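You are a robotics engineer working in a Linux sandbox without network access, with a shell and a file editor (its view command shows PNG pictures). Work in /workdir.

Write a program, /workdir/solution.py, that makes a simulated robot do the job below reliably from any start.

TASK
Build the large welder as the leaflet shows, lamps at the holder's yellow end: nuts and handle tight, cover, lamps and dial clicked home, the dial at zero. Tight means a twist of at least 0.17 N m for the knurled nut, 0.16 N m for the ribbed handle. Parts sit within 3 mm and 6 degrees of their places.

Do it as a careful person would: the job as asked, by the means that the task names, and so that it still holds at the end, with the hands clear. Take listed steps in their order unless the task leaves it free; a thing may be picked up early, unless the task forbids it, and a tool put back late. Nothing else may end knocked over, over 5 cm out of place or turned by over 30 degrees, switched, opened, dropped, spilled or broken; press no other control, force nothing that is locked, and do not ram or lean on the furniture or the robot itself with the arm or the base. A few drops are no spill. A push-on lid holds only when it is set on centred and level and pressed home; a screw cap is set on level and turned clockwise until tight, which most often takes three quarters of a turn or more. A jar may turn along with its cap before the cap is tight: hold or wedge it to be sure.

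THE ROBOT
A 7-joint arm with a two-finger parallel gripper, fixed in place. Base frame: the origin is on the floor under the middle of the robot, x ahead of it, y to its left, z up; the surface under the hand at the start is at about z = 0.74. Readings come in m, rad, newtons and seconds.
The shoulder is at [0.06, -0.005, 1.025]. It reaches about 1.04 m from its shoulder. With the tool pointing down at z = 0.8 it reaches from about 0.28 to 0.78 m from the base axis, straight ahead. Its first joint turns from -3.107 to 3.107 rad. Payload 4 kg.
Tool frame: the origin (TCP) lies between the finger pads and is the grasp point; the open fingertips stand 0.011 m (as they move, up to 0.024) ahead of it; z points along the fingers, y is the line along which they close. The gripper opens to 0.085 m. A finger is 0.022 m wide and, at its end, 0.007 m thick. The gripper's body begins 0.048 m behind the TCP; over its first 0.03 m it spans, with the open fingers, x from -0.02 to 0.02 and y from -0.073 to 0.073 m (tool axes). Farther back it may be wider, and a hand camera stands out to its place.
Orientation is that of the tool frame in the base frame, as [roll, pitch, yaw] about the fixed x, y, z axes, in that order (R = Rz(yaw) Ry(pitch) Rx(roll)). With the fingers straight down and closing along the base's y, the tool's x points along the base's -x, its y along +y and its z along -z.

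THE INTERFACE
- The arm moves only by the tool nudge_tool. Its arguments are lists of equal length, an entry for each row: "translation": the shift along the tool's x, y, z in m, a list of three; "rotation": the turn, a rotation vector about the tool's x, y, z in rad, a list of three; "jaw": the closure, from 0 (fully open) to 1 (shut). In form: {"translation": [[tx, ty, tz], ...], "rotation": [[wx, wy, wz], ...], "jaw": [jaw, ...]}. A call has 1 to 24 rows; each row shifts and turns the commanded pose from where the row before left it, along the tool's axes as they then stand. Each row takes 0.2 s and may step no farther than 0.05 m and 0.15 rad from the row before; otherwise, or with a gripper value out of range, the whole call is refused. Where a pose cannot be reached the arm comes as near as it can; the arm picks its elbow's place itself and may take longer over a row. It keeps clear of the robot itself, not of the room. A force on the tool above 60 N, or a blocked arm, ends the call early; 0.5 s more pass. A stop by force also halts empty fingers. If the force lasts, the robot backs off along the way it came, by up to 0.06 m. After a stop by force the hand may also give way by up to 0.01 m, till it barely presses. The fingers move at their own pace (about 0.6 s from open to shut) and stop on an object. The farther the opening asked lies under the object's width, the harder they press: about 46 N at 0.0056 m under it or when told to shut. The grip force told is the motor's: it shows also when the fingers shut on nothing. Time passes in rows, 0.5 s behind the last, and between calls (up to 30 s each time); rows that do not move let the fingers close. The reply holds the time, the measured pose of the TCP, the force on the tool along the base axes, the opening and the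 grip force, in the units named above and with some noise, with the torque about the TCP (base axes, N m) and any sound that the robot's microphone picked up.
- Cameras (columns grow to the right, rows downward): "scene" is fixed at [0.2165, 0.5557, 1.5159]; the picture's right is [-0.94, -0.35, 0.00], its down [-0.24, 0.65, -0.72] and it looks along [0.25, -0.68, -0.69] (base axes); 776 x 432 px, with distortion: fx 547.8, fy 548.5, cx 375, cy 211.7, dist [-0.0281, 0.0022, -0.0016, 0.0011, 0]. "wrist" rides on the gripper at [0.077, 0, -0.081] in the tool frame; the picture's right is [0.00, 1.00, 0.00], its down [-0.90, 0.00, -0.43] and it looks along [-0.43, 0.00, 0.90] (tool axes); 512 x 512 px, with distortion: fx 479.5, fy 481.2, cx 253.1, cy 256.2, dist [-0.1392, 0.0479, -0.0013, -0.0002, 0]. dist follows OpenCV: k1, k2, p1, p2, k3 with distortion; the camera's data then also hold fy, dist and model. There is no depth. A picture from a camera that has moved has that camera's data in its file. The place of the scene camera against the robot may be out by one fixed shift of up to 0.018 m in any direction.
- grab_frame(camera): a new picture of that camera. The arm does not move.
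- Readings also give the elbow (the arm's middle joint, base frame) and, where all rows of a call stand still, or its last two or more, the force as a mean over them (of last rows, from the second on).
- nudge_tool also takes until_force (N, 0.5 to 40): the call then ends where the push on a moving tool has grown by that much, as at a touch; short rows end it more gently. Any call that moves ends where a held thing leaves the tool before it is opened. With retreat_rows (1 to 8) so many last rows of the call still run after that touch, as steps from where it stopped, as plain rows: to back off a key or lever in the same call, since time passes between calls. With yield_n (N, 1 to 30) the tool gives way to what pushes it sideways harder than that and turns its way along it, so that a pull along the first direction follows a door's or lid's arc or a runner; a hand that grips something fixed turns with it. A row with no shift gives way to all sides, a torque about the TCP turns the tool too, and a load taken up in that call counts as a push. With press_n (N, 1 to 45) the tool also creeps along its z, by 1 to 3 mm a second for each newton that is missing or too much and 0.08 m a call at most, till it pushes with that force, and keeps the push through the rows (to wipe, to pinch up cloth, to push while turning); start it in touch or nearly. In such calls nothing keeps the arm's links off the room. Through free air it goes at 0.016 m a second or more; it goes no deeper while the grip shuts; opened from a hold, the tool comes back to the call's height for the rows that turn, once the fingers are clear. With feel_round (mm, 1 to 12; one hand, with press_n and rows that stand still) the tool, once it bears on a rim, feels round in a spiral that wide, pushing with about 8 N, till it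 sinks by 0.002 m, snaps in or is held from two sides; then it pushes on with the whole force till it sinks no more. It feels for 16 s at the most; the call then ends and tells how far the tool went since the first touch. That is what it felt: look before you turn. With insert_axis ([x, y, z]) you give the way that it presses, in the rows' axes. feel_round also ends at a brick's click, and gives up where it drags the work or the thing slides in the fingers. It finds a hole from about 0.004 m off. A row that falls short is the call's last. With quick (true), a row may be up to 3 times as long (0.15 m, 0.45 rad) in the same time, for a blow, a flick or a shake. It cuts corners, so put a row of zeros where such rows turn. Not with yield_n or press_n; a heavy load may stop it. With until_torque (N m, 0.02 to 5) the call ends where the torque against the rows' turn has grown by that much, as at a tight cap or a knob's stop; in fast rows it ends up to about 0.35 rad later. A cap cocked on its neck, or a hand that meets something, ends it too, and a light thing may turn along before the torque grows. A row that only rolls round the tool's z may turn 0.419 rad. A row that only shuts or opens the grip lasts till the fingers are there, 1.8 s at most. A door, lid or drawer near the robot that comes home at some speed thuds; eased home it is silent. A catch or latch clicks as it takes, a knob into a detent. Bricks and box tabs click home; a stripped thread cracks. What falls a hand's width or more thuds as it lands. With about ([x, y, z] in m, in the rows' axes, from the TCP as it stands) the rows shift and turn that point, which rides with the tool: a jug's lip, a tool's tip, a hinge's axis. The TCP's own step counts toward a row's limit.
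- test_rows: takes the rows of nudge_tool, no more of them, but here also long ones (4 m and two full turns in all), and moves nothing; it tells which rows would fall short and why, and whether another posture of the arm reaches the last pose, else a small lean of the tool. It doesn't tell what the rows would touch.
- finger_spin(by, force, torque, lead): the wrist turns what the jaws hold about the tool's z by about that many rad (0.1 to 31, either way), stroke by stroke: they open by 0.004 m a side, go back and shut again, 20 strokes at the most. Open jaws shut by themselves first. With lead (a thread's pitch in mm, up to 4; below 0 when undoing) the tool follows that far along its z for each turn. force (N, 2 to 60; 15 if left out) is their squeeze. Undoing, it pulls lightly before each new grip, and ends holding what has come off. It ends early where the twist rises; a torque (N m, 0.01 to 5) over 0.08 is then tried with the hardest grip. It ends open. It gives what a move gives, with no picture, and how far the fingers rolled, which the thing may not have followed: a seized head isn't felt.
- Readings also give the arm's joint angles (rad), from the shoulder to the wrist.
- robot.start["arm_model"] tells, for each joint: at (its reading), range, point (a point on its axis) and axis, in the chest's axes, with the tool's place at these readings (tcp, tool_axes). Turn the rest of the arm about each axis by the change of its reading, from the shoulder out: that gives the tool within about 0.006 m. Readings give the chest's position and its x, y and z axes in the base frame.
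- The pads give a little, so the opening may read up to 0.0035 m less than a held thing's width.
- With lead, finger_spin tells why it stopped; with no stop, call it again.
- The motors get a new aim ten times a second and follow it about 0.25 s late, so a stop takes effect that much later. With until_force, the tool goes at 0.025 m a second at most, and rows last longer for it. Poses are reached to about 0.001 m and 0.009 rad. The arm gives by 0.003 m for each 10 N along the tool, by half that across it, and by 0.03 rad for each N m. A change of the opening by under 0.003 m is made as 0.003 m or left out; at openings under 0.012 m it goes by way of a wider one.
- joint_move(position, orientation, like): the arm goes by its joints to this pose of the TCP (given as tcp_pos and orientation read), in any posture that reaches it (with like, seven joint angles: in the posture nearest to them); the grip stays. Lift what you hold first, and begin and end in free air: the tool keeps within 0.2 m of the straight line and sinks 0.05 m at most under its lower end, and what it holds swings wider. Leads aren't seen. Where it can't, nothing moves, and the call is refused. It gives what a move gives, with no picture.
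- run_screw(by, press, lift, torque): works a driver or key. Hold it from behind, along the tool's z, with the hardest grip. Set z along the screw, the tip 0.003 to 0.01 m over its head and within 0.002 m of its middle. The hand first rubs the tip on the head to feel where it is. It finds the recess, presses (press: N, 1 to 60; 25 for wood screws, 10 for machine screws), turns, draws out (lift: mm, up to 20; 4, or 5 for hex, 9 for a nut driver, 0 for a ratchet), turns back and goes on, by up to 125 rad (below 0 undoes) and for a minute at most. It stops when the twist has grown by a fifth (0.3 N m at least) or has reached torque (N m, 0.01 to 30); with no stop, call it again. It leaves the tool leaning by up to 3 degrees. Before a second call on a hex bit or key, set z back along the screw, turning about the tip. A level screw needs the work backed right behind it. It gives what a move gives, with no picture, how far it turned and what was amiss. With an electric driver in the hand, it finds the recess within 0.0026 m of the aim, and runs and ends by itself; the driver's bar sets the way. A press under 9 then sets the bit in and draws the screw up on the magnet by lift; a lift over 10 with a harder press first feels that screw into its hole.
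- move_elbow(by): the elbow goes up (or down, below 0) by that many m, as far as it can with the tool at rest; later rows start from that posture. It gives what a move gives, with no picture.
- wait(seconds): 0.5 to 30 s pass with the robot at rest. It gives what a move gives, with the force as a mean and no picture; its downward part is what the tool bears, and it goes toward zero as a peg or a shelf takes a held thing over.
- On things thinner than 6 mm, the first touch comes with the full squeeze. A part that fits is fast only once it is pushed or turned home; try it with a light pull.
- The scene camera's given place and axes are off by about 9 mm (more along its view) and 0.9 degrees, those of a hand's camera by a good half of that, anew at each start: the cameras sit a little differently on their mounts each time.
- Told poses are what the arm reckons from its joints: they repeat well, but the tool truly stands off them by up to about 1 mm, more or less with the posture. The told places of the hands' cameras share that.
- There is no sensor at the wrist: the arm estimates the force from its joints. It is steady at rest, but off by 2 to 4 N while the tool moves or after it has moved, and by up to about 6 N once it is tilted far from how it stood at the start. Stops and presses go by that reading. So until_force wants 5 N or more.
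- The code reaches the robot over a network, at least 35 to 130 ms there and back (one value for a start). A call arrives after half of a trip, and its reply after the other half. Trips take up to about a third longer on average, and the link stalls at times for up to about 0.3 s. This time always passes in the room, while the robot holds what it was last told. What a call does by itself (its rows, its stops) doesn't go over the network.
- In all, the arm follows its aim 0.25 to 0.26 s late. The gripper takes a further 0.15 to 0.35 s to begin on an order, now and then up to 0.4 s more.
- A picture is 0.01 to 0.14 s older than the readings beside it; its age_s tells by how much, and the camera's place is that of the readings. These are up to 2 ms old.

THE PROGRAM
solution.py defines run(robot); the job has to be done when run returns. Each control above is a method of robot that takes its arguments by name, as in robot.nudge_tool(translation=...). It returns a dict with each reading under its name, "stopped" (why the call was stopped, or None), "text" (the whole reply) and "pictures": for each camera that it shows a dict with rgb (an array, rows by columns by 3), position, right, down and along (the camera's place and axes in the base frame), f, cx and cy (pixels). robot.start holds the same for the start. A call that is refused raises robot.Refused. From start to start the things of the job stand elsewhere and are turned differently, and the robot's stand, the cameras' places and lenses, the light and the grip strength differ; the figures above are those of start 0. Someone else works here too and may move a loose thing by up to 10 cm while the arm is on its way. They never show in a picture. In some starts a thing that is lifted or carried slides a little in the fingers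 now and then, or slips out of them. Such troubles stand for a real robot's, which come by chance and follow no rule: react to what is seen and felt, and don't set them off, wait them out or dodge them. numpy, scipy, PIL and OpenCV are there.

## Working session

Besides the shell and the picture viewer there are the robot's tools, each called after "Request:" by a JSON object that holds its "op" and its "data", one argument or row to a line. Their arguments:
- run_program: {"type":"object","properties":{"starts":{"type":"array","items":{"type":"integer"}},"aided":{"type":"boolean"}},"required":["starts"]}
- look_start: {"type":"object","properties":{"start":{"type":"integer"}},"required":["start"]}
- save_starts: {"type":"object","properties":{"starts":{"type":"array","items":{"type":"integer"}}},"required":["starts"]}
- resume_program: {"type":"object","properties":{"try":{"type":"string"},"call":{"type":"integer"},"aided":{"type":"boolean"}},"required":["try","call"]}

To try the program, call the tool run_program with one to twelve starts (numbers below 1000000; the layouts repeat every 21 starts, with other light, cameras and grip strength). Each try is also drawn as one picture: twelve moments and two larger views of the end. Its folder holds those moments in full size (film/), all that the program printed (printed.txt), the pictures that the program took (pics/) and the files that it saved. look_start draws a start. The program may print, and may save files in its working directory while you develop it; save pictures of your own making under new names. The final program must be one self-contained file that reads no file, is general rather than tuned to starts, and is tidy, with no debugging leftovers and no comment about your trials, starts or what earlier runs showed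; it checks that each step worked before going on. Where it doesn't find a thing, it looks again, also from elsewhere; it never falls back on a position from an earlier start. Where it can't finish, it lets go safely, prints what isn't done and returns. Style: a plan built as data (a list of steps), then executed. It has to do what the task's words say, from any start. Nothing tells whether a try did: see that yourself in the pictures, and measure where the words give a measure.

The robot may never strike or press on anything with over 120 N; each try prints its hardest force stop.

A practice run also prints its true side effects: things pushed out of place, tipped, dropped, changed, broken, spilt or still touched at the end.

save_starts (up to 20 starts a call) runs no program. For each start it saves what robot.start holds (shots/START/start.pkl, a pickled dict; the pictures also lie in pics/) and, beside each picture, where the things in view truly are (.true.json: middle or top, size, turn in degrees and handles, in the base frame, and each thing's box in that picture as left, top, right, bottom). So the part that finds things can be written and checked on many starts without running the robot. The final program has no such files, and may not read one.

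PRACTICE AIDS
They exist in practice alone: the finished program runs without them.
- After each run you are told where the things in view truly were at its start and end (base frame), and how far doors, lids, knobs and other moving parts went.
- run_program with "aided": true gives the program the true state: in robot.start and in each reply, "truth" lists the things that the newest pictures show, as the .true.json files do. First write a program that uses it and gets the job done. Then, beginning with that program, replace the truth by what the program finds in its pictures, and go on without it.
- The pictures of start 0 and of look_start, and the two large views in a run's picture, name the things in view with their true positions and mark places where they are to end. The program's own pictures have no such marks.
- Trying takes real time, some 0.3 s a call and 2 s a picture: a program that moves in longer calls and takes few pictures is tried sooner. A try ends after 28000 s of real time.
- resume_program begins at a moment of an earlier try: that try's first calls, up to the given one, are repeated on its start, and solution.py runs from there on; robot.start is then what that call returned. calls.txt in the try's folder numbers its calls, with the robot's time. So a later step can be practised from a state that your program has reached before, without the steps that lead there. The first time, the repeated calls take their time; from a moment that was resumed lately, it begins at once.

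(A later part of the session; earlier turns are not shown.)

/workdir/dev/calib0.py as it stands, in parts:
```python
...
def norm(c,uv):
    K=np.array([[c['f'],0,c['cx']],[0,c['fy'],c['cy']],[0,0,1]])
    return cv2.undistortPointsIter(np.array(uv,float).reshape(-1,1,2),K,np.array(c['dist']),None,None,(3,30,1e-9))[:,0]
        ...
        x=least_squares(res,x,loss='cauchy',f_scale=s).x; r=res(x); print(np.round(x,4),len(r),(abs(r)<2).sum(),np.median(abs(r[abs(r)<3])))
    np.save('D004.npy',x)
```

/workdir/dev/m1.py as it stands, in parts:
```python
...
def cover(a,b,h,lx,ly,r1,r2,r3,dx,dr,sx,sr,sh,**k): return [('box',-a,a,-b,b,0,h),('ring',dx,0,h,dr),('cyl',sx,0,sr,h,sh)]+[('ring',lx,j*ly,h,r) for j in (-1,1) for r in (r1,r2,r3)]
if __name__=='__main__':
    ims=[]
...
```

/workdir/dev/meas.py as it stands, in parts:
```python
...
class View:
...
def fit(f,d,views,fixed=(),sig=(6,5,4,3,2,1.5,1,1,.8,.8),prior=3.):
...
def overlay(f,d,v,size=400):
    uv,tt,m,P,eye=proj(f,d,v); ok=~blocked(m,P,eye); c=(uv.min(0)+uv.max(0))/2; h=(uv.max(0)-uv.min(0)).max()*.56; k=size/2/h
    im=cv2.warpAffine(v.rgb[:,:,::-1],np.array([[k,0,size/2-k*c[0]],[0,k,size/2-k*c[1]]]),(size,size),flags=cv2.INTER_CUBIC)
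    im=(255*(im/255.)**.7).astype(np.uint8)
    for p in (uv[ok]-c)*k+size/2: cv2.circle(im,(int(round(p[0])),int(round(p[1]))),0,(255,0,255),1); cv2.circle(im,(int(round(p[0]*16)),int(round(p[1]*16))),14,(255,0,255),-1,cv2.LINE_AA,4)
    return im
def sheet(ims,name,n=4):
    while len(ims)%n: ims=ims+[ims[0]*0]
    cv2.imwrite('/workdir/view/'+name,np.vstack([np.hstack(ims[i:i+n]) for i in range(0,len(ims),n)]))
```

```bash
cd /workdir/dev
cat > lib1.py <<'E'
import numpy as np, cv2, time, pickle
from scipy.spatial.transform import Rotation as Ro
def turn(v): return Ro.from_rotvec(v).as_matrix()
def Rz(a): return turn([0,0,a])
def Ry(a): return turn([0,a,0])
def pose(R,p):
    T=np.eye(4); T[:3,:3]=R; T[:3,3]=p; return T
def down(yaw): return Rz(yaw)@np.diag([1.,-1,-1])   # yaw: side on which the camera is
def shifted(T,d):
    T=T.copy(); T[:3,3]+=d; return T
def wrap(a): return (a+np.pi)%(2*np.pi)-np.pi
SH=np.array([0.06,0,1.025]); L1,L2,L3=0.4208,0.3143,0.3095
CAM=pose(Ro.from_matrix(np.array([[0,1,0],[-0.903,0,-0.43],[-0.43,0,0.903]]).T).as_matrix(),[0.077,0,-0.081])
def ik(T):
    R=T[:3,:3]; w=T[:3,3]-R[:,2]*L3-SH; d=np.linalg.norm(w)
    c=(d*d-L1*L1-L2*L2)/(2*L1*L2)
    if abs(c)>0.98: return None
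    q4=np.arccos(c); q1=np.arctan2(w[1],w[0])
    q2=np.arctan2(np.hypot(w[0],w[1]),w[2])-np.arctan2(L2*np.sin(q4),L1+L2*c)
    M=(Rz(q1)@Ry(q2+q4)).T@R@Rz(np.pi)
    q6=np.arccos(np.clip(M[2,2],-1,1)); q5=-np.arctan2(M[1,2],M[0,2]); q7=-np.arctan2(M[2,1],-M[2,0])
    return np.array([q1,q2,0,q4,q5,q6,q7])
def okq(q): return q is not None and q[3]<2.45 and q[5]<1.98 and abs(q[6])<2.7 and abs(q[4])<2.6
def split(R):
    z=R[:,2]; ax=np.cross([0,0,-1.],z); s=np.linalg.norm(ax); lean=ax/max(s,1e-9)*np.arctan2(s,-z[2])
    x=turn(-lean)@R[:,0]; return lean,np.arctan2(x[1],x[0])
def aim(eye,at,yaw):
    d=np.array(at)-eye; d/=np.linalg.norm(d); r=down(yaw)[:,1]; r=r-d*(r@d); r/=np.linalg.norm(r)
    return pose(np.array([r,np.cross(d,r),d]).T,eye)@np.linalg.inv(CAM)
class Arm:
    def __init__(s,robot):
        s.r=robot; s.last=robot.start; s.jaw=0.0; s.aim=s.T; s.log=[]
    @property
    def T(s): return pose(Ro.from_euler('xyz',s.last['orientation']).as_matrix(),s.last['tcp_pos'])
    @property
    def q(s): return s.last['joint angles']
    def err(s,T): return np.round((s.T[:3,3]-T[:3,3])*1000,1),np.round(1000*Ro.from_matrix(s.T[:3,:3]@T[:3,:3].T).as_rotvec())
    def path(s,A,B,step=0.048,ang=0.145):
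        la,ya=split(A[:3,:3]); lb,yb=split(B[:3,:3])
        aa,ab=[np.arctan2(T[1,3],T[0,3]-.06) for T in (A,B)]
        ya=aa+wrap(ya-aa); yb=ab+wrap(yb-ab)
        n=int(max(1,np.ceil(np.linalg.norm(B[:3,3]-A[:3,3])/step),np.ceil(1.08*np.hypot(np.linalg.norm(la-lb)*1.1,yb-ya)/ang)))
        return [pose(turn(la+(lb-la)*t)@down(ya+(yb-ya)*t),A[:3,3]+(B[:3,3]-A[:3,3])*t) for t in np.arange(1,n+1)/n]
    def follow(s,P,**kw):
        for i in range(0,len(P),24):
            Q=[s.aim]+P[i:i+24]; D=[np.linalg.inv(a)@b for a,b in zip(Q,Q[1:])]
            s.last=s.r.nudge_tool(translation=[d[:3,3].tolist() for d in D],rotation=[Ro.from_matrix(d[:3,:3]).as_rotvec().tolist() for d in D],jaw=[float(s.jaw)]*len(D),**kw)
            s.aim=Q[-1]
            if s.last['stopped'] or np.linalg.norm(s.T[:3,3]-s.aim[:3,3])>0.005:
                print('STOP',s.last['stopped'],s.err(s.aim),s.q); s.aim=s.T; return False
        return True
    def go(s,*Ts,rest=0,step=0.048,**kw):
        P=[];A=s.aim
        for T in Ts: P+=s.path(A,T,step); A=T
        return s.follow(P+[A]*rest,**kw)
    def jm(s,T):
        s.last=s.r.joint_move(position=T[:3,3].tolist(),orientation=Ro.from_matrix(T[:3,:3]).as_euler('xyz').tolist(),like=ik(T).tolist()); s.aim=T
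    def shot(s,name,cam='wrist'):
        g=s.r.grab_frame(camera=cam); c=g['pictures'][cam]
        s.log.append(dict(name=name,cam=c,T=s.T,truth=g.get('truth'),q=s.q,w=s.last['gripper_width']))
E
cat > e4.py <<'E'
def run(robot):
    A=Arm(robot); rng=np.random.default_rng(0); t0=time.time()
    T=pose(down(np.pi/2),[0.6,-0.09,0.97]); A.go(T); print(A.q,A.last['t']); A.jm(T); print(A.q,A.last['t'])
    for k in range(6):
        T=pose(down(np.pi/2 if k%2 else 0.3),np.array([0.6,-0.09,0.97])+rng.uniform(-.05,.05,3)*[1,1,.3])
        A.go(T,rest=2); o=[A.err(T)]
        J=T@pose(turn([.012,.012,.012]),[.004,.004,-.004])
        A.follow([J,J,T,T,T]); o.append(A.err(T))
        A.follow([shifted(T,[0,0,.02]),T,T,T]); o.append(A.err(T))
        for j in range(3):
            T=shifted(T,[0,0,-.012]); A.go(T,step=0.004); o.append(A.err(T))
        print(' | '.join('%s%s'%x for x in o), A.q[2])
    def view(name,at,dist,tilt,yaw,zmin):
        d=np.array([-np.cos(yaw)*np.sin(tilt),-np.sin(yaw)*np.sin(tilt),-np.cos(tilt)])
        while True:
            T=aim(np.array(at)-d*dist,at,yaw)
            if T[2,3]>=zmin: break
            dist+=0.005
        if not okq(ik(T)) or not okq(ik(shifted(T,[0,0,max(0,.92-T[2,3])]))): print('skip',name,yaw); return
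        up=lambda T: shifted(T,[0,0,max(0,.92-T[2,3])])
        if A.log and A.log[-1]['name']==name and name not in('heater','probe','lamps'): A.go(T,rest=2)
        else: A.go(up(A.aim),up(T),T,rest=2)
        A.shot(name)
    parts=[('holder',[0.60,-0.088,0.76],0.22,0.85),('plate',[0.661,0.096,0.82],0.2,0.9),('probe',[0.663,0.188,0.77],0.14,0.84),('shield',[0.58,0.118,0.75],0.2,0.89),('heater',[0.50,0.06,0.76],0.16,0.84),
      ('thermo',[0.528,-0.046,0.755],0.14,0.83),('flange',[0.44,-0.151,0.747],0.18,0.8),('cooler',[0.681,-0.11,0.748],0.14,0.81),('lamps',[0.745,0.0,0.75],0.16,0.89),('cover',[0.635,-0.304,0.77],0.18,0.82),
      ('dial',[0.568,-0.381,0.75],0.14,0.81),('nut',[0.379,-0.398,0.746],0.14,0.79),('handle',[0.709,-0.502,0.755],0.17,0.81)]
    for k,(name,at,dist,zmin) in enumerate(parts):
        base=np.arctan2(at[1],at[0]-0.06)
        vs=[(0.7,-1.9),(0.0,0.0),(0.7,1.9)][::1 if k%2 else -1]
        if name=='handle': vs=[(0.8,2.4),(0.0,0.0),(-0.5,0.0)]
        for tilt,y in vs: view(name,at,dist,tilt,base+y,zmin)
    print(A.q,A.last['t'],time.time()-t0)
    pickle.dump(A.log,open('log.pkl','wb'))
E
cat lib1.py e4.py > ../solution.py
```

```text
(no output)
```

Request:
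{"op": "run_program", "data": {
  "starts": [0],
  "aided": true
}}

```text
start 0: the program ran to its end; ended at 202 s after 109 calls; force stops 0; side effects: none; picture: runs/006_start0/film.png
truly, at the start (base frame, m): large heating plate middle [0.661, 0.096, 0.805], turned -91.0 degrees; cartridge heater middle [0.793, 0.116, 0.772], turned 81.0 degrees; cartridge heater middle [0.514, 0.049, 0.772], turned -26.0 degrees; temperature probe middle [0.663, 0.188, 0.764], turned 51.0 degrees; ceramic spacer middle [0.476, 0.096, 0.752], turned 14.0 degrees; short spacer middle [0.522, 0.139, 0.747], turned 10.0 degrees; ceramic spacer middle [0.635, 0.261, 0.752], turned 41.0 degrees; short spacer middle [0.504, -0.002, 0.747], turned -7.0 degrees; heat shield middle [0.58, 0.118, 0.747], turned -97.0 degrees; mounting flange middle [0.44, -0.151, 0.747], turned 150.0 degrees; long-spindle thermostat middle [0.528, -0.046, 0.759], turned 88.0 degrees; finned cooler middle [0.681, -0.11, 0.748], turned -125.0 degrees; knurled nut middle [0.379, -0.398, 0.746], turned 5.0 degrees; knurled nut middle [0.605, -0.497, 0.746], turned -157.0 degrees; large welder cover middle [0.635, -0.304, 0.76], turned -60.0 degrees; red panel lamp middle [0.762, 0.023, 0.748], turned -90.0 degrees
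truly, at the end (base frame, m): large heating plate middle [0.661, 0.096, 0.805], turned -91.0 degrees; cartridge heater middle [0.793, 0.116, 0.772], turned 81.0 degrees; cartridge heater middle [0.514, 0.049, 0.772], turned -26.0 degrees; temperature probe middle [0.663, 0.188, 0.764], turned 51.0 degrees; ceramic spacer middle [0.476, 0.096, 0.752], turned 14.0 degrees; short spacer middle [0.522, 0.139, 0.747], turned 10.0 degrees; ceramic spacer middle [0.635, 0.261, 0.752], turned 41.0 degrees; short spacer middle [0.504, -0.002, 0.747], turned -7.0 degrees; heat shield middle [0.58, 0.118, 0.747], turned -97.0 degrees; mounting flange middle [0.44, -0.151, 0.747], turned 150.0 degrees; long-spindle thermostat middle [0.528, -0.046, 0.759], turned 88.0 degrees; finned cooler middle [0.681, -0.11, 0.748], turned -125.0 degrees; knurled nut middle [0.379, -0.398, 0.746], turned 5.0 degrees; knurled nut middle [0.605, -0.497, 0.746], turned -157.0 degrees; large welder cover middle [0.635, -0.304, 0.76], turned -60.0 degrees; red panel lamp middle [0.762, 0.023, 0.748], turned -90.0 degrees
[-0.428, 0.682, -0.506, 1.216, 0.319, 1.321, 1.515] 8.3
[-0.18, 0.628, -0.023, 1.22, 0.012, 1.299, 1.73] 10.2
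[ 0.5  0.1 -0.7][3. 3. 2.] | [0.5 0.  0.3][-4.  1.  0.] | [ 0.2 -0.2 -0. ][-2.  1.  0.] | [ 0.3  0.4 -0.2][-3.  3.  0.] | [ 0.3  0.1 -0.6][-2.  1.  0.] | [-0.4 -0.1 -1. ][-3.  3.  0.] 0.271
[ 0.2 -0.5 -0.4][-4. -2.  2.] | [ 0.4 -0.3 -0.3][-3.  2.  1.] | [-0.2 -0.3 -0.6][-3.  2.  1.] | [ 0.2 -0.4 -0.6][-3.  2.  1.] | [ 0.5 -0.1 -1.2][-3.  2.  1.] | [ 0.5 -0.  -0.5][-3.  2.  1.] -0.035
[ 0.3  0.1 -0.1][ 3.  1. -2.] | [ 0.5 -0.  -0. ][-3. -1.  0.] | [-0.1  0.1 -0.1][-2. -0. -0.] | [ 0.7  0.4 -0.5][-2. -0.  2.] | [ 0.1 -0.4 -0.3][-2. -0. -0.] | [-0.1  0.2 -0.2][-2. -0.  2.] 0.267
[ 0.1  0.3 -0.4][-0. -2. -2.] | [ 0.4 -0.3  0.1][ 0.  1. -2.] | [ 0.2 -0.3 -0.1][ 0.  1. -2.] | [ 0.3 -0.2 -0.2][ 0.  1. -2.] | [-0.2 -0.1 -0.5][ 0.  2. -2.] | [ 0.5  0.1 -0.5][ 0.  2. -2.] -0.031
[-0.1 -0.7  0.3][ 2.  0. -0.] | [-0.  -0.2  0. ][ 1.  2. -0.] | [-0.3 -0.2  0.1][ 1.  2. -0.] | [-0.3  0.   0.1][ 1.  2. -0.] | [-0.1 -0.6 -0.1][ 1.  2. -0.] | [-0.  -0.6 -0.1][ 1.  2. -0.] 0.269
[-0.4 -0.  -0.1][-2.  2. -2.] | [ 0.1 -0.1 -0.3][-2.  2. -2.] | [-0.1 -0.1  0.1][-2.  2. -2.] | [-0.3 -0.3 -0.2][-2.  2. -2.] | [-0.1 -0.3 -0.6][-2.  2. -2.] | [-0.1 -0.5 -0.6][-4.  2. -2.] -0.063
skip heater 0.13552771398550073
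skip thermo -0.09797589067169137
skip flange -0.3782357179811922
skip nut -0.8951368300225817
skip handle 1.7416291925055232
skip handle -0.6583708074944769
[-0.541, 1.07, 0.309, 0.949, -0.396, 0.728, 0.215] 201.5 198.99730014801025
```

```bash
cd /workdir/dev; sed -i "s#^L=pickle.load.*##; s#^if __name__=='__main__':#if __name__=='__main__':\n    L=pickle.load(open(sys.argv[1],'rb'))#; s#np.save('D004.npy',x)#np.save(sys.argv[2],x)#" calib0.py; python3 calib0.py ../runs/006_start0/log.pkl D006.npy | tail -1
cat > m2.py <<'E'
from meas import *
from m1 import holder,plate,shield,flange,cover
L=pickle.load(open('/workdir/runs/006_start0/log.pkl','rb')); D=np.load('D006.npy'); V=[View(l['cam'],D) for l in L]
N=lambda *n:[i for i,l in enumerate(L) if l['name'] in n]
def holder(a,b,t,l,w,h,sl,sw,bx,by,bh,**k): return [('box',-a,a,-b,b,0,t),('box',-l,l,-w,w,t,h),('seg',(-sl,-w,h),(-sl,w,h)),('rect',-sl,sl,-sw,sw,h)]+[('cyl',i*bx,j*by,5.3,t,bh) for i in (-1,1) for j in (-1,1)]
def pin(r,R,h0,h1,tr,th,**k): return [('cyl',0,0,r,0,h0),('cyl',0,0,R,h0,h1),('cyl',0,0,tr,h1,th)]
def tube(R,r,h,**k): return [('cyl',0,0,R,0,h),('ring',0,0,h,r)]
def dial(R,h,**k): return [('cyl',0,0,R,0,h)]
def thermo(a,b,h0,A,B,h1,sr,sh,cr,ch,**k): return [('box',-a,a,-b,b,0,h0),('box',-A,A,-B,B,h0,h1),('cyl',0,0,sr,h1,sh),('cyl',0,0,cr,h1,ch)]
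def cooler(a,b,h,x0,x1,w,h1,**k): return [('box',-a,a,-b,b,0,h),('box',x0,x1,-w,w,h,h1)]
def handle(R,h,r,**k): return [('cyl',0,0,R,-h/2,h/2),('ring',0,0,-h/2,r)]
def lamp(r,R,h0,h1,h2,**k): return [('cyl',0,0,r,-12,h0-12),('cyl',0,0,R,h0-12,h1-12),('cyl',0,0,R-.3,h1-12,h2-12)]
def rack(a,b,h,**k): return [('box',-a,a,-b,b,0,h)]
if __name__=='__main__':
    ims=[]
    def run(f,d,vs,show,**k):
        d=fit(f,d,[V[i] for i in vs],**k); ims.extend(overlay(f,d,V[vs[i]],380) for i in show); return d
    Z=740; F=['z']; FY=['z','yaw']; S=(4,3,2,1.5,1,1,.8,.8)
    run(holder,dict(x=600.3,y=-88.5,yaw=-90,z=Z,a=97,b=34,t=6,l=78,w=20.5,h=36,sl=67,sw=10.6,bh=10,bx=88,by=22),N('holder','cooler'),[0],fixed=F,sig=S)
    run(plate,dict(x=661,y=96.5,yaw=-91,z=Z,a=66,b=10,h=70,sx=56,sr=3,sh=128,hx=27,hr=6.3,pr=4.3),N('plate'),[],fixed=F,sig=S)
    run(shield,dict(x=580,y=118.5,yaw=-97,z=Z,a=70,b=24,h=15,sx=56,sr=3.7,l=36,w=5),N('shield','heater'),[],fixed=F,sig=S)
    run(flange,dict(x=440.5,y=-150.5,yaw=150.5,z=Z,a=75,b=29,h=7,sx=56,sr=3.8,rh=9,p0=-39,p1=-13,pw=11.5,q0=-8.5,q1=41.5,qw=16,gx=67,gy=21,gh=15,gs=2),N('flange'),[0,1],fixed=F,sig=S[2:])
    run(cover,dict(x=635.5,y=-302,yaw=-60.3,z=Z,a=75,b=29,h=28,lx=-58,ly=14,r1=5,r2=7,r3=10.7,dx=-26,dr=4.5,sx=23,sr=4,sh=40),N('cover'),[0,2],fixed=F,sig=S)
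    run(pin,dict(x=514,y=49,yaw=0,z=Z,r=6,R=8,h0=46,h1=60,tr=2,th=64),N('heater'),[0],fixed=FY,sig=S)
    run(pin,dict(x=663,y=188,yaw=0,z=Z,r=4,R=6,h0=32,h1=45,tr=2,th=48),N('probe'),[0],fixed=FY,sig=S)
    run(tube,dict(x=476,y=96,yaw=0,z=Z,r=4,R=9,h=24),N('heater','shield'),[0],fixed=FY,sig=S)
    run(tube,dict(x=504,y=-2,yaw=0,z=Z,r=4,R=9,h=14),N('heater','thermo'),[],fixed=FY,sig=S)
    run(tube,dict(x=379,y=-398,yaw=0,z=Z,r=3.5,R=11,h=13),N('nut'),[0],fixed=FY,sig=S)
    run(dial,dict(x=568,y=-381,yaw=0,z=Z,R=12,h=16),N('dial'),[0],fixed=FY,sig=S)
    run(thermo,dict(x=528,y=-47.5,yaw=88,z=Z,a=13,b=11,h0=14,A=14,B=11.5,h1=16,sr=3,sh=38,cr=5,ch=19),N('thermo','holder'),[0,1],fixed=F,sig=S)
    run(cooler,dict(x=681,y=-110,yaw=-125,z=Z,a=24,b=15.5,h=14,x0=-24,x1=15,w=15,h1=15),N('cooler'),[0,1],fixed=F,sig=S)
    run(handle,dict(x=709,y=-502,yaw=-27,pitch=90,z=757,R=17,h=86,r=4),N('handle','dial'),[0],fixed=['pitch'],sig=(8,6)+S)
    run(lamp,dict(x=762,y=23,yaw=-90,pitch=-90,z=748,r=5,R=8,h0=10,h1=13,h2=24),N('lamps'),[1],sig=S)
    run(lamp,dict(x=738,y=-21,yaw=-147,pitch=-90,z=748,r=5,R=8,h0=10,h1=13,h2=24),N('lamps'),[0,1],sig=S)
    sheet(ims,'a.png',5)
E
python3 m2.py
```

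```text
[-0.0029 -0.0098 -0.002   0.0037 -0.0021 -0.0026] 3746 482 0.38235100312762704
holder x=600.79 y=-89.99 yaw=-89.94 a=97.68 b=33.78 t=4.87 l=78.05 w=19.92 h=35.13 sl=67.07 sw=10.74 bh=7.95 bx=87.87 by=22.04
plate x=662.04 y=96.01 yaw=-91.02 a=65.86 b=10.11 h=68.93 sx=55.90 sr=2.72 sh=127.98 hx=27.03 hr=6.32 pr=4.26
shield x=580.57 y=117.86 yaw=-96.85 a=70.09 b=23.91 h=13.63 sx=55.92 sr=3.62 l=35.64 w=4.74
flange x=440.59 y=-151.51 yaw=150.56 a=74.57 b=28.82 h=7.16 sx=55.97 sr=3.83 rh=9.11 p0=-38.19 p1=-12.66 pw=11.98 q0=-8.87 q1=41.63 qw=16.49 gx=66.84 gy=21.11 gh=14.28 gs=2.56
cover x=635.79 y=-303.31 yaw=-60.39 a=74.80 b=28.97 h=27.19 lx=-58.89 ly=13.98 r1=4.80 r2=6.94 r3=10.70 dx=-26.78 dr=5.12 sx=24.08 sr=4.10 sh=37.92
pin x=514.80 y=49.13 r=5.72 R=8.24 h0=47.18 h1=62.61 tr=1.74 th=63.29
pin x=663.21 y=188.38 r=3.58 R=6.05 h0=31.07 h1=46.50 tr=1.78 th=47.27
tube x=477.06 y=95.38 r=3.35 R=8.98 h=22.58
tube x=504.79 y=-2.31 r=3.42 R=8.75 h=12.45
tube x=379.62 y=-398.04 r=3.23 R=11.01 h=11.42
dial x=567.93 y=-381.25 R=12.10 h=16.32
thermo x=528.52 y=-46.87 yaw=87.57 a=12.70 b=10.67 h0=15.36 A=14.20 B=11.41 h1=15.96 sr=2.42 sh=37.55 cr=4.88 ch=17.85
cooler x=682.15 y=-109.72 yaw=-124.95 a=23.80 b=15.50 h=12.81 x0=-23.86 x1=16.21 w=15.43 h1=13.87
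handle x=708.44 y=-501.50 yaw=-26.70 z=758.54? R=16.28 h=88.98? r=4.00?
lamp x=762.81 y=23.44 yaw=-90.50 pitch=-89.17? z=746.71 r=4.10 R=7.47 h0=9.25 h1=12.04 h2=22.68
lamp x=739.77 y=-20.69 yaw=-147.94 pitch=-90.48 z=746.73 r=4.19 R=7.87 h0=9.16 h1=11.58 h2=23.93
```

View /workdir/view/a.png

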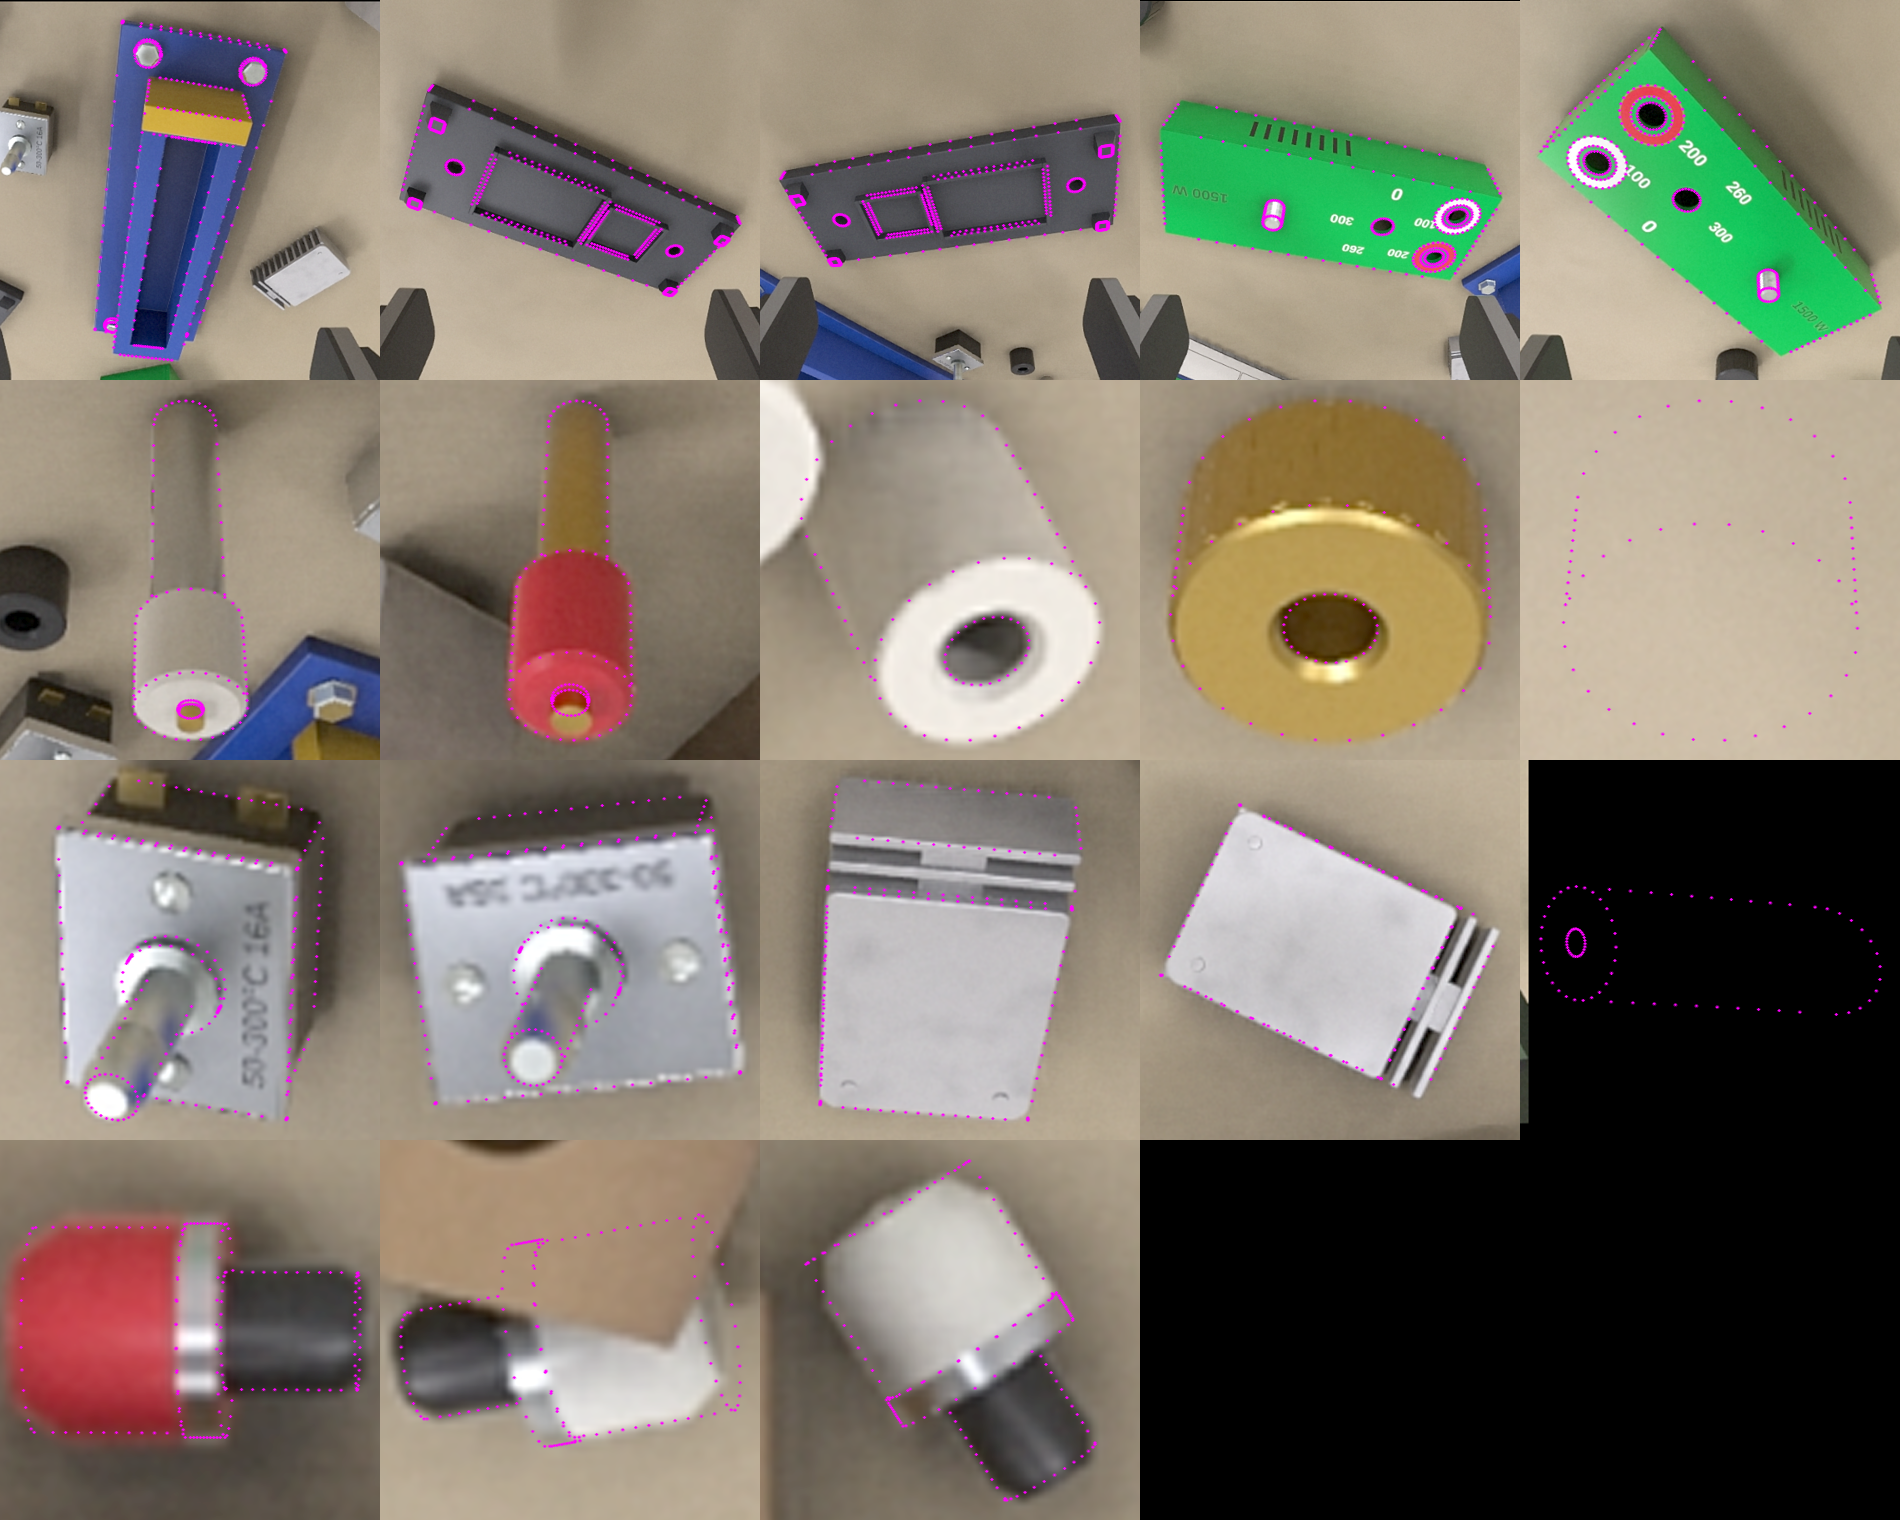

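```bash
cd /workdir/dev
python3 - <<'E'
import pickle,cv2,numpy as np
L=pickle.load(open('/workdir/runs/006_start0/log.pkl','rb'))
for i,l in enumerate(L):
    t=[(t['name'],t['centre'],t['size'],t['yaw'],t['tilt']) for t in l['truth'] if t['name'] in('heat dial','ribbed handle') or 'rack' in t['name'] or 'holder' in t['name'] or 'leaf' in t['name']]
    if i>23 or i<2: print(i,l['name'],t)
print(sorted({(t['name'],tuple(t['size'])) for l in L for t in l['truth']}))
ims=[l['cam']['rgb'][::2,::2,::-1] for l in L if l['name'] in ('dial','handle')]
cv2.imwrite('/workdir/view/a.png',np.hstack(ims))
E
```

```text
0 holder []
1 holder []
24 cover []
25 cover []
26 cover []
27 dial []
28 dial []
29 dial []
30 nut []
31 nut []
32 handle []
[('cartridge heater', (0.016, 0.016, 0.064)), ('ceramic spacer', (0.018, 0.017, 0.024)), ('finned cooler', (0.048, 0.031, 0.015)), ('heat shield', (0.14, 0.048, 0.015)), ('knurled nut', (0.022, 0.021, 0.013)), ('large heating plate', (0.132, 0.02, 0.13)), ('large welder cover', (0.15, 0.058, 0.04)), ('long-spindle thermostat', (0.031, 0.023, 0.039)), ('mounting flange', (0.15, 0.058, 0.015)), ('red panel lamp', (0.016, 0.016, 0.024)), ('short spacer', (0.018, 0.017, 0.014)), ('temperature probe', (0.012, 0.012, 0.048))]
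```

View /workdir/view/a.png

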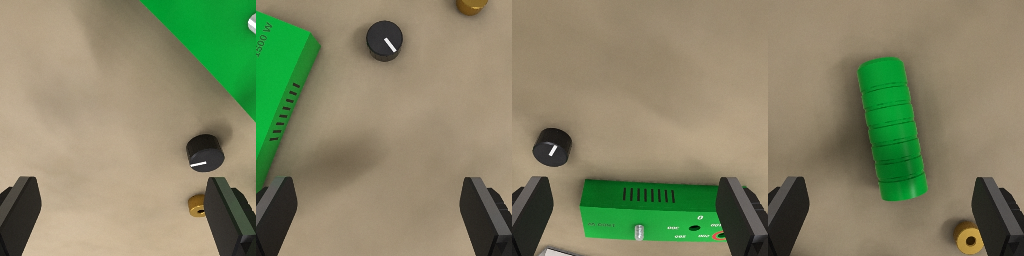

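```bash
cd /workdir/dev
cat > e5.py <<'E'
def run(robot):
    A=Arm(robot); t0=time.time()
    c=robot.start['pictures']['scene']; im=c['rgb'].astype(float)
    m=((im[...,2]>1.8*im[...,0])&(im[...,2]>1.5*im[...,1])&(im[...,2]>30)).astype(np.uint8)
    n,lab,st,ce=cv2.connectedComponentsWithStats(m); u,v=ce[1+np.argmax(st[1:,4])]
    r=c['along']+c['right']*(u-c['cx'])/c['f']+c['down']*(v-c['cy'])/c['f']; H=c['position']+r*(0.76-c['position'][2])/r[2]
    first=True
    for dx,ys in ((-0.11,(-.44,-.22,0,.22,.44)),(0.17,(.44,.22,0,-.22,-.44))):
        for dy in ys:
            at=H+[dx,dy,-.02]; e=at-SH; e[2]=0; e*=min(1,0.75/np.linalg.norm(e)); eye=SH+e; eye[2]=1.15
            T=aim(eye,at,0.0)
            if not okq(ik(T)): print('bad',dx,dy,ik(T))
            A.go(T,rest=1)
            if abs(A.q[2])>0.35: print('elbow',A.q); A.jm(T)
            A.shot('survey')
    print(A.last['t'])
    for tilt,yaw in [(0.6,-2.2),(0.44,-1.57),(0.0,0),(0.6,0),(0.44,1.57),(0.6,2.2)]:
        d=np.array([-np.cos(yaw)*np.sin(tilt),-np.sin(yaw)*np.sin(tilt),-np.cos(tilt)])
        T=aim(H-d*0.26,H,yaw+0.0)
        if not okq(ik(T)): print('bad',tilt,yaw,ik(T))
        if yaw==-2.2: A.go(shifted(T,[0,0,.08]),T,rest=2)
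        else: A.go(T,rest=2)
        A.shot('calib'); print(A.q[2],end=' ')
    print(H,A.last['t'],time.time()-t0,t0%10000)
    pickle.dump(A.log,open('log.pkl','wb'))
E
cat lib1.py e5.py > ../solution.py
```

```text
(no output)
```

Request:
{"op": "run_program", "data": {
  "starts": [0,1,2,15],
  "aided": true
}}

```text
start 0: the program ran to its end; ended at 47 s after 35 calls; force stops 0; side effects: none; picture: runs/007_start0/film.png
truly, at the start (base frame, m): large heating plate middle [0.661, 0.096, 0.805], turned -91.0 degrees; cartridge heater middle [0.793, 0.116, 0.772], turned 81.0 degrees; cartridge heater middle [0.514, 0.049, 0.772], turned -26.0 degrees; temperature probe middle [0.663, 0.188, 0.764], turned 51.0 degrees; ceramic spacer middle [0.476, 0.096, 0.752], turned 14.0 degrees; short spacer middle [0.522, 0.139, 0.747], turned 10.0 degrees; ceramic spacer middle [0.635, 0.261, 0.752], turned 41.0 degrees; short spacer middle [0.504, -0.002, 0.747], turned -7.0 degrees; heat shield middle [0.58, 0.118, 0.747], turned -97.0 degrees; mounting flange middle [0.44, -0.151, 0.747], turned 150.0 degrees; long-spindle thermostat middle [0.528, -0.046, 0.759], turned 88.0 degrees; finned cooler middle [0.681, -0.11, 0.748], turned -125.0 degrees; knurled nut middle [0.379, -0.398, 0.746], turned 5.0 degrees; knurled nut middle [0.605, -0.497, 0.746], turned -157.0 degrees; large welder cover middle [0.635, -0.304, 0.76], turned -60.0 degrees; red panel lamp middle [0.762, 0.023, 0.748], turned -90.0 degrees
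truly, at the end (base frame, m): large heating plate middle [0.661, 0.096, 0.805], turned -91.0 degrees; cartridge heater middle [0.793, 0.116, 0.772], turned 81.0 degrees; cartridge heater middle [0.514, 0.049, 0.772], turned -26.0 degrees; temperature probe middle [0.663, 0.188, 0.764], turned 51.0 degrees; ceramic spacer middle [0.476, 0.096, 0.752], turned 14.0 degrees; short spacer middle [0.522, 0.139, 0.747], turned 10.0 degrees; ceramic spacer middle [0.635, 0.261, 0.752], turned 41.0 degrees; short spacer middle [0.504, -0.002, 0.747], turned -7.0 degrees; heat shield middle [0.58, 0.118, 0.747], turned -97.0 degrees; mounting flange middle [0.44, -0.151, 0.747], turned 150.0 degrees; long-spindle thermostat middle [0.528, -0.046, 0.759], turned 88.0 degrees; finned cooler middle [0.681, -0.11, 0.748], turned -125.0 degrees; knurled nut middle [0.379, -0.398, 0.746], turned 5.0 degrees; knurled nut middle [0.605, -0.497, 0.746], turned -157.0 degrees; large welder cover middle [0.635, -0.304, 0.76], turned -60.0 degrees; red panel lamp middle [0.762, 0.023, 0.748], turned -90.0 degrees
elbow [-0.684, -0.058, -1.117, 1.99, 0.192, 0.782, -0.555]
elbow [-0.688, 0.773, -0.38, 0.857, 0.073, 1.143, 0.445]
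28.9
0.435 0.346 -0.197 -0.035 -0.449 -0.548 [ 0.57183963 -0.08646759  0.76      ] 47.1 52.00457501411438 5940.613121747971

start 1: the program crashed; ended at 7 s after 2 calls; force stops 0; side effects: none; picture: runs/007_start1/film.png
truly, at the start (base frame, m): large heating plate middle [0.51, 0.014, 0.805], turned -66.0 degrees; cartridge heater middle [0.461, -0.174, 0.772], turned -113.0 degrees; cartridge heater middle [0.643, -0.261, 0.772], turned 126.0 degrees; temperature probe middle [0.52, -0.247, 0.77], turned -161.0 degrees; ceramic spacer middle [0.622, 0.088, 0.752], turned 98.0 degrees; short spacer middle [0.787, 0.138, 0.747], turned 163.0 degrees; ceramic spacer middle [0.612, 0.041, 0.752], turned 12.0 degrees; short spacer middle [0.64, -0.198, 0.747], turned -46.0 degrees; heat shield middle [0.4, -0.269, 0.747], turned 165.0 degrees; mounting flange middle [0.471, -0.454, 0.747], turned -75.0 degrees; long-spindle thermostat middle [0.712, -0.23, 0.759], turned -27.0 degrees; finned cooler middle [0.65, -0.569, 0.748], turned -10.0 degrees; knurled nut middle [0.478, -0.589, 0.746], turned 72.0 degrees; knurled nut middle [0.486, -0.668, 0.746], turned 59.0 degrees; large welder cover middle [0.623, -0.419, 0.76], turned -106.0 degrees; red panel lamp middle [0.643, -0.192, 0.762], turned -177.0 degrees
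truly, at the end (base frame, m): large heating plate middle [0.51, 0.014, 0.805], turned -66.0 degrees; cartridge heater middle [0.461, -0.174, 0.772], turned -113.0 degrees; cartridge heater middle [0.643, -0.261, 0.772], turned 126.0 degrees; temperature probe middle [0.52, -0.247, 0.77], turned -161.0 degrees; ceramic spacer middle [0.622, 0.088, 0.752], turned 98.0 degrees; short spacer middle [0.787, 0.138, 0.747], turned 163.0 degrees; ceramic spacer middle [0.612, 0.041, 0.752], turned 12.0 degrees; short spacer middle [0.64, -0.198, 0.747], turned -46.0 degrees; heat shield middle [0.4, -0.269, 0.747], turned 165.0 degrees; mounting flange middle [0.471, -0.454, 0.747], turned -75.0 degrees; long-spindle thermostat middle [0.712, -0.23, 0.759], turned -27.0 degrees; finned cooler middle [0.65, -0.569, 0.748], turned -10.0 degrees; knurled nut middle [0.478, -0.589, 0.746], turned 72.0 degrees; knurled nut middle [0.486, -0.668, 0.746], turned 59.0 degrees; large welder cover middle [0.623, -0.419, 0.76], turned -106.0 degrees; red panel lamp middle [0.643, -0.192, 0.762], turned -177.0 degrees
bad -0.11 -0.44 None
elbow [-1.302, 1.159, -0.59, 0.033, 0.143, 1.735, 1.175]
Traceback (most recent call last):
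  File "solution.py", line 74, in run
    if abs(A.q[2])>0.35: print('elbow',A.q); A.jm(T)
                                             ~~~~^^^
  File "solution.py", line 57, in jm
    s.last=s.r.joint_move(position=T[:3,3].tolist(),orientation=Ro.from_matrix(T[:3,:3]).as_euler('xyz').tolist(),like=ik(T).tolist()); s.aim=T
                                                                                                                       ^^^^^^^^^^^^
AttributeError: 'NoneType' object has no attribute 'tolist'

start 2: the program ran to its end; ended at 49 s after 36 calls; force stops 0; side effects: none; picture: runs/007_start2/film.png
truly, at the start (base frame, m): large heating plate middle [0.652, 0.112, 0.805], turned -97.0 degrees; cartridge heater middle [0.439, 0.001, 0.772], turned -133.0 degrees; cartridge heater middle [0.56, 0.283, 0.772], turned 108.0 degrees; temperature probe middle [0.761, -0.171, 0.764], turned 70.0 degrees; ceramic spacer middle [0.666, -0.076, 0.752], turned -6.0 degrees; short spacer middle [0.586, 0.06, 0.747], turned -109.0 degrees; ceramic spacer middle [0.41, 0.052, 0.752], turned -142.0 degrees; short spacer middle [0.865, 0.223, 0.747], turned -90.0 degrees; heat shield middle [0.524, 0.028, 0.747], turned -99.0 degrees; mounting flange middle [0.469, -0.323, 0.747], turned -145.0 degrees; long-spindle thermostat middle [0.349, -0.415, 0.759], turned 134.0 degrees; finned cooler middle [0.747, -0.472, 0.748], turned -65.0 degrees; knurled nut middle [0.512, -0.505, 0.746], turned 40.0 degrees; knurled nut middle [0.583, -0.529, 0.746], turned 20.0 degrees; large welder cover middle [0.669, -0.312, 0.76], turned -104.0 degrees; red panel lamp middle [0.725, 0.012, 0.766], turned -90.0 degrees
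truly, at the end (base frame, m): cartridge heater middle [0.439, 0.001, 0.772], turned -133.0 degrees; cartridge heater middle [0.56, 0.283, 0.772], turned 108.0 degrees; temperature probe middle [0.761, -0.171, 0.764], turned 70.0 degrees; ceramic spacer middle [0.666, -0.076, 0.752], turned -6.0 degrees; short spacer middle [0.586, 0.06, 0.747], turned -109.0 degrees; ceramic spacer middle [0.41, 0.052, 0.752], turned -142.0 degrees; short spacer middle [0.865, 0.223, 0.747], turned -90.0 degrees; heat shield middle [0.524, 0.028, 0.747], turned -99.0 degrees; mounting flange middle [0.469, -0.323, 0.747], turned -145.0 degrees; long-spindle thermostat middle [0.349, -0.415, 0.759], turned 134.0 degrees; finned cooler middle [0.747, -0.472, 0.748], turned -65.0 degrees; knurled nut middle [0.512, -0.505, 0.746], turned 40.0 degrees; knurled nut middle [0.583, -0.529, 0.746], turned 20.0 degrees; large welder cover middle [0.669, -0.312, 0.76], turned -104.0 degrees; red panel lamp middle [0.725, 0.012, 0.766], turned -90.0 degrees; white panel lamp middle [0.777, -0.074, 0.748], turned -28.0 degrees
elbow [-1.23, 1.011, -0.389, 0.358, -0.054, 1.583, 1.047]
elbow [-0.408, -0.056, -0.576, 2.012, 0.066, 0.738, -0.211]
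elbow [-0.494, 0.679, -0.415, 1.042, 0.187, 1.028, 0.161]
30.4
0.428 0.351 -0.25 -0.014 -0.407 -0.513 [ 0.59635434 -0.16492146  0.76      ] 49.0 53.86545920372009 5942.027681112289

start 15: the program ran to its end; ended at 52 s after 36 calls; force stops 0; side effects: none; picture: runs/007_start15/film.png
truly, at the start (base frame, m): large heating plate middle [0.515, 0.083, 0.805], turned -58.0 degrees; cartridge heater middle [0.721, 0.282, 0.772], turned -142.0 degrees; cartridge heater middle [0.611, 0.021, 0.772], turned 179.0 degrees; temperature probe middle [0.566, -0.015, 0.764], turned 140.0 degrees; ceramic spacer middle [0.79, 0.165, 0.752], turned 65.0 degrees; short spacer middle [0.605, 0.14, 0.747], turned 176.0 degrees; ceramic spacer middle [0.545, 0.292, 0.752], turned 172.0 degrees; short spacer middle [0.593, 0.23, 0.747], turned 126.0 degrees; heat shield middle [0.44, -0.044, 0.747], turned 3.0 degrees; mounting flange middle [0.401, -0.353, 0.747], turned 86.0 degrees; long-spindle thermostat middle [0.444, -0.159, 0.759], turned -161.0 degrees; finned cooler middle [0.664, -0.134, 0.748], turned 46.0 degrees; knurled nut middle [0.377, -0.511, 0.746], turned -78.0 degrees; knurled nut middle [0.588, -0.493, 0.746], turned -152.0 degrees; large welder cover middle [0.649, -0.26, 0.76], turned -81.0 degrees; red panel lamp middle [0.58, 0.131, 0.752], turned 159.0 degrees
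truly, at the end (base frame, m): large heating plate middle [0.515, 0.083, 0.805], turned -58.0 degrees; cartridge heater middle [0.721, 0.282, 0.772], turned -142.0 degrees; cartridge heater middle [0.611, 0.021, 0.772], turned 179.0 degrees; temperature probe middle [0.566, -0.015, 0.764], turned 140.0 degrees; ceramic spacer middle [0.79, 0.165, 0.752], turned 65.0 degrees; short spacer middle [0.605, 0.14, 0.747], turned 176.0 degrees; ceramic spacer middle [0.545, 0.292, 0.752], turned 172.0 degrees; short spacer middle [0.593, 0.23, 0.747], turned 126.0 degrees; heat shield middle [0.44, -0.044, 0.747], turned 3.0 degrees; mounting flange middle [0.401, -0.353, 0.747], turned 86.0 degrees; long-spindle thermostat middle [0.444, -0.159, 0.759], turned -161.0 degrees; finned cooler middle [0.664, -0.134, 0.748], turned 46.0 degrees; knurled nut middle [0.377, -0.511, 0.746], turned -78.0 degrees; knurled nut middle [0.588, -0.493, 0.746], turned -152.0 degrees; large welder cover middle [0.649, -0.26, 0.76], turned -81.0 degrees; red panel lamp middle [0.58, 0.131, 0.752], turned 159.0 degrees
elbow [-1.459, 0.799, -0.625, 0.876, 0.058, 1.33, 1.037]
elbow [-0.576, -0.227, -0.81, 2.087, -0.073, 0.78, -0.213]
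elbow [-0.483, 0.508, -0.398, 1.33, 0.147, 0.899, 0.112]
33.5
0.41 0.323 -0.291 -0.042 -0.471 -0.578 [ 0.54035622 -0.11968143  0.76      ] 52.0 57.54092001914978 5941.821408987045
```

```bash
ls /workdir/runs
```

```text
002_start1
003_start0
004_start0
005_start0
006_start0
007_start0
007_start1
007_start15
007_start2
```

```bash
cd /workdir/dev
python3 - <<'E'
s=open('e5.py').read()
s=s.replace("""at=H+[dx,dy,-.02]; e=at-SH; e[2]=0; e*=min(1,0.75/np.linalg.norm(e)); eye=SH+e; eye[2]=1.15
            T=aim(eye,at,0.0)
            if not okq(ik(T)): print('bad',dx,dy,ik(T))
""","""at=H+[dx,dy,-.02]; e=at-SH; e[2]=0; e*=min(1,0.75/np.linalg.norm(e))
            while True:
                eye=SH+e; eye[2]=1.15; T=aim(eye,at,0.0); q=ik(T)
                if q is not None and q[3]>0.5: break
                e*=0.98
""").replace("print('elbow',A.q); ","").replace("; print(A.q[2],end=' ')","").replace("    print(A.last['t'])\n","")
open('e5.py','w').write(s)
E
cat lib1.py e5.py > ../solution.py
```

```text
(no output)
```

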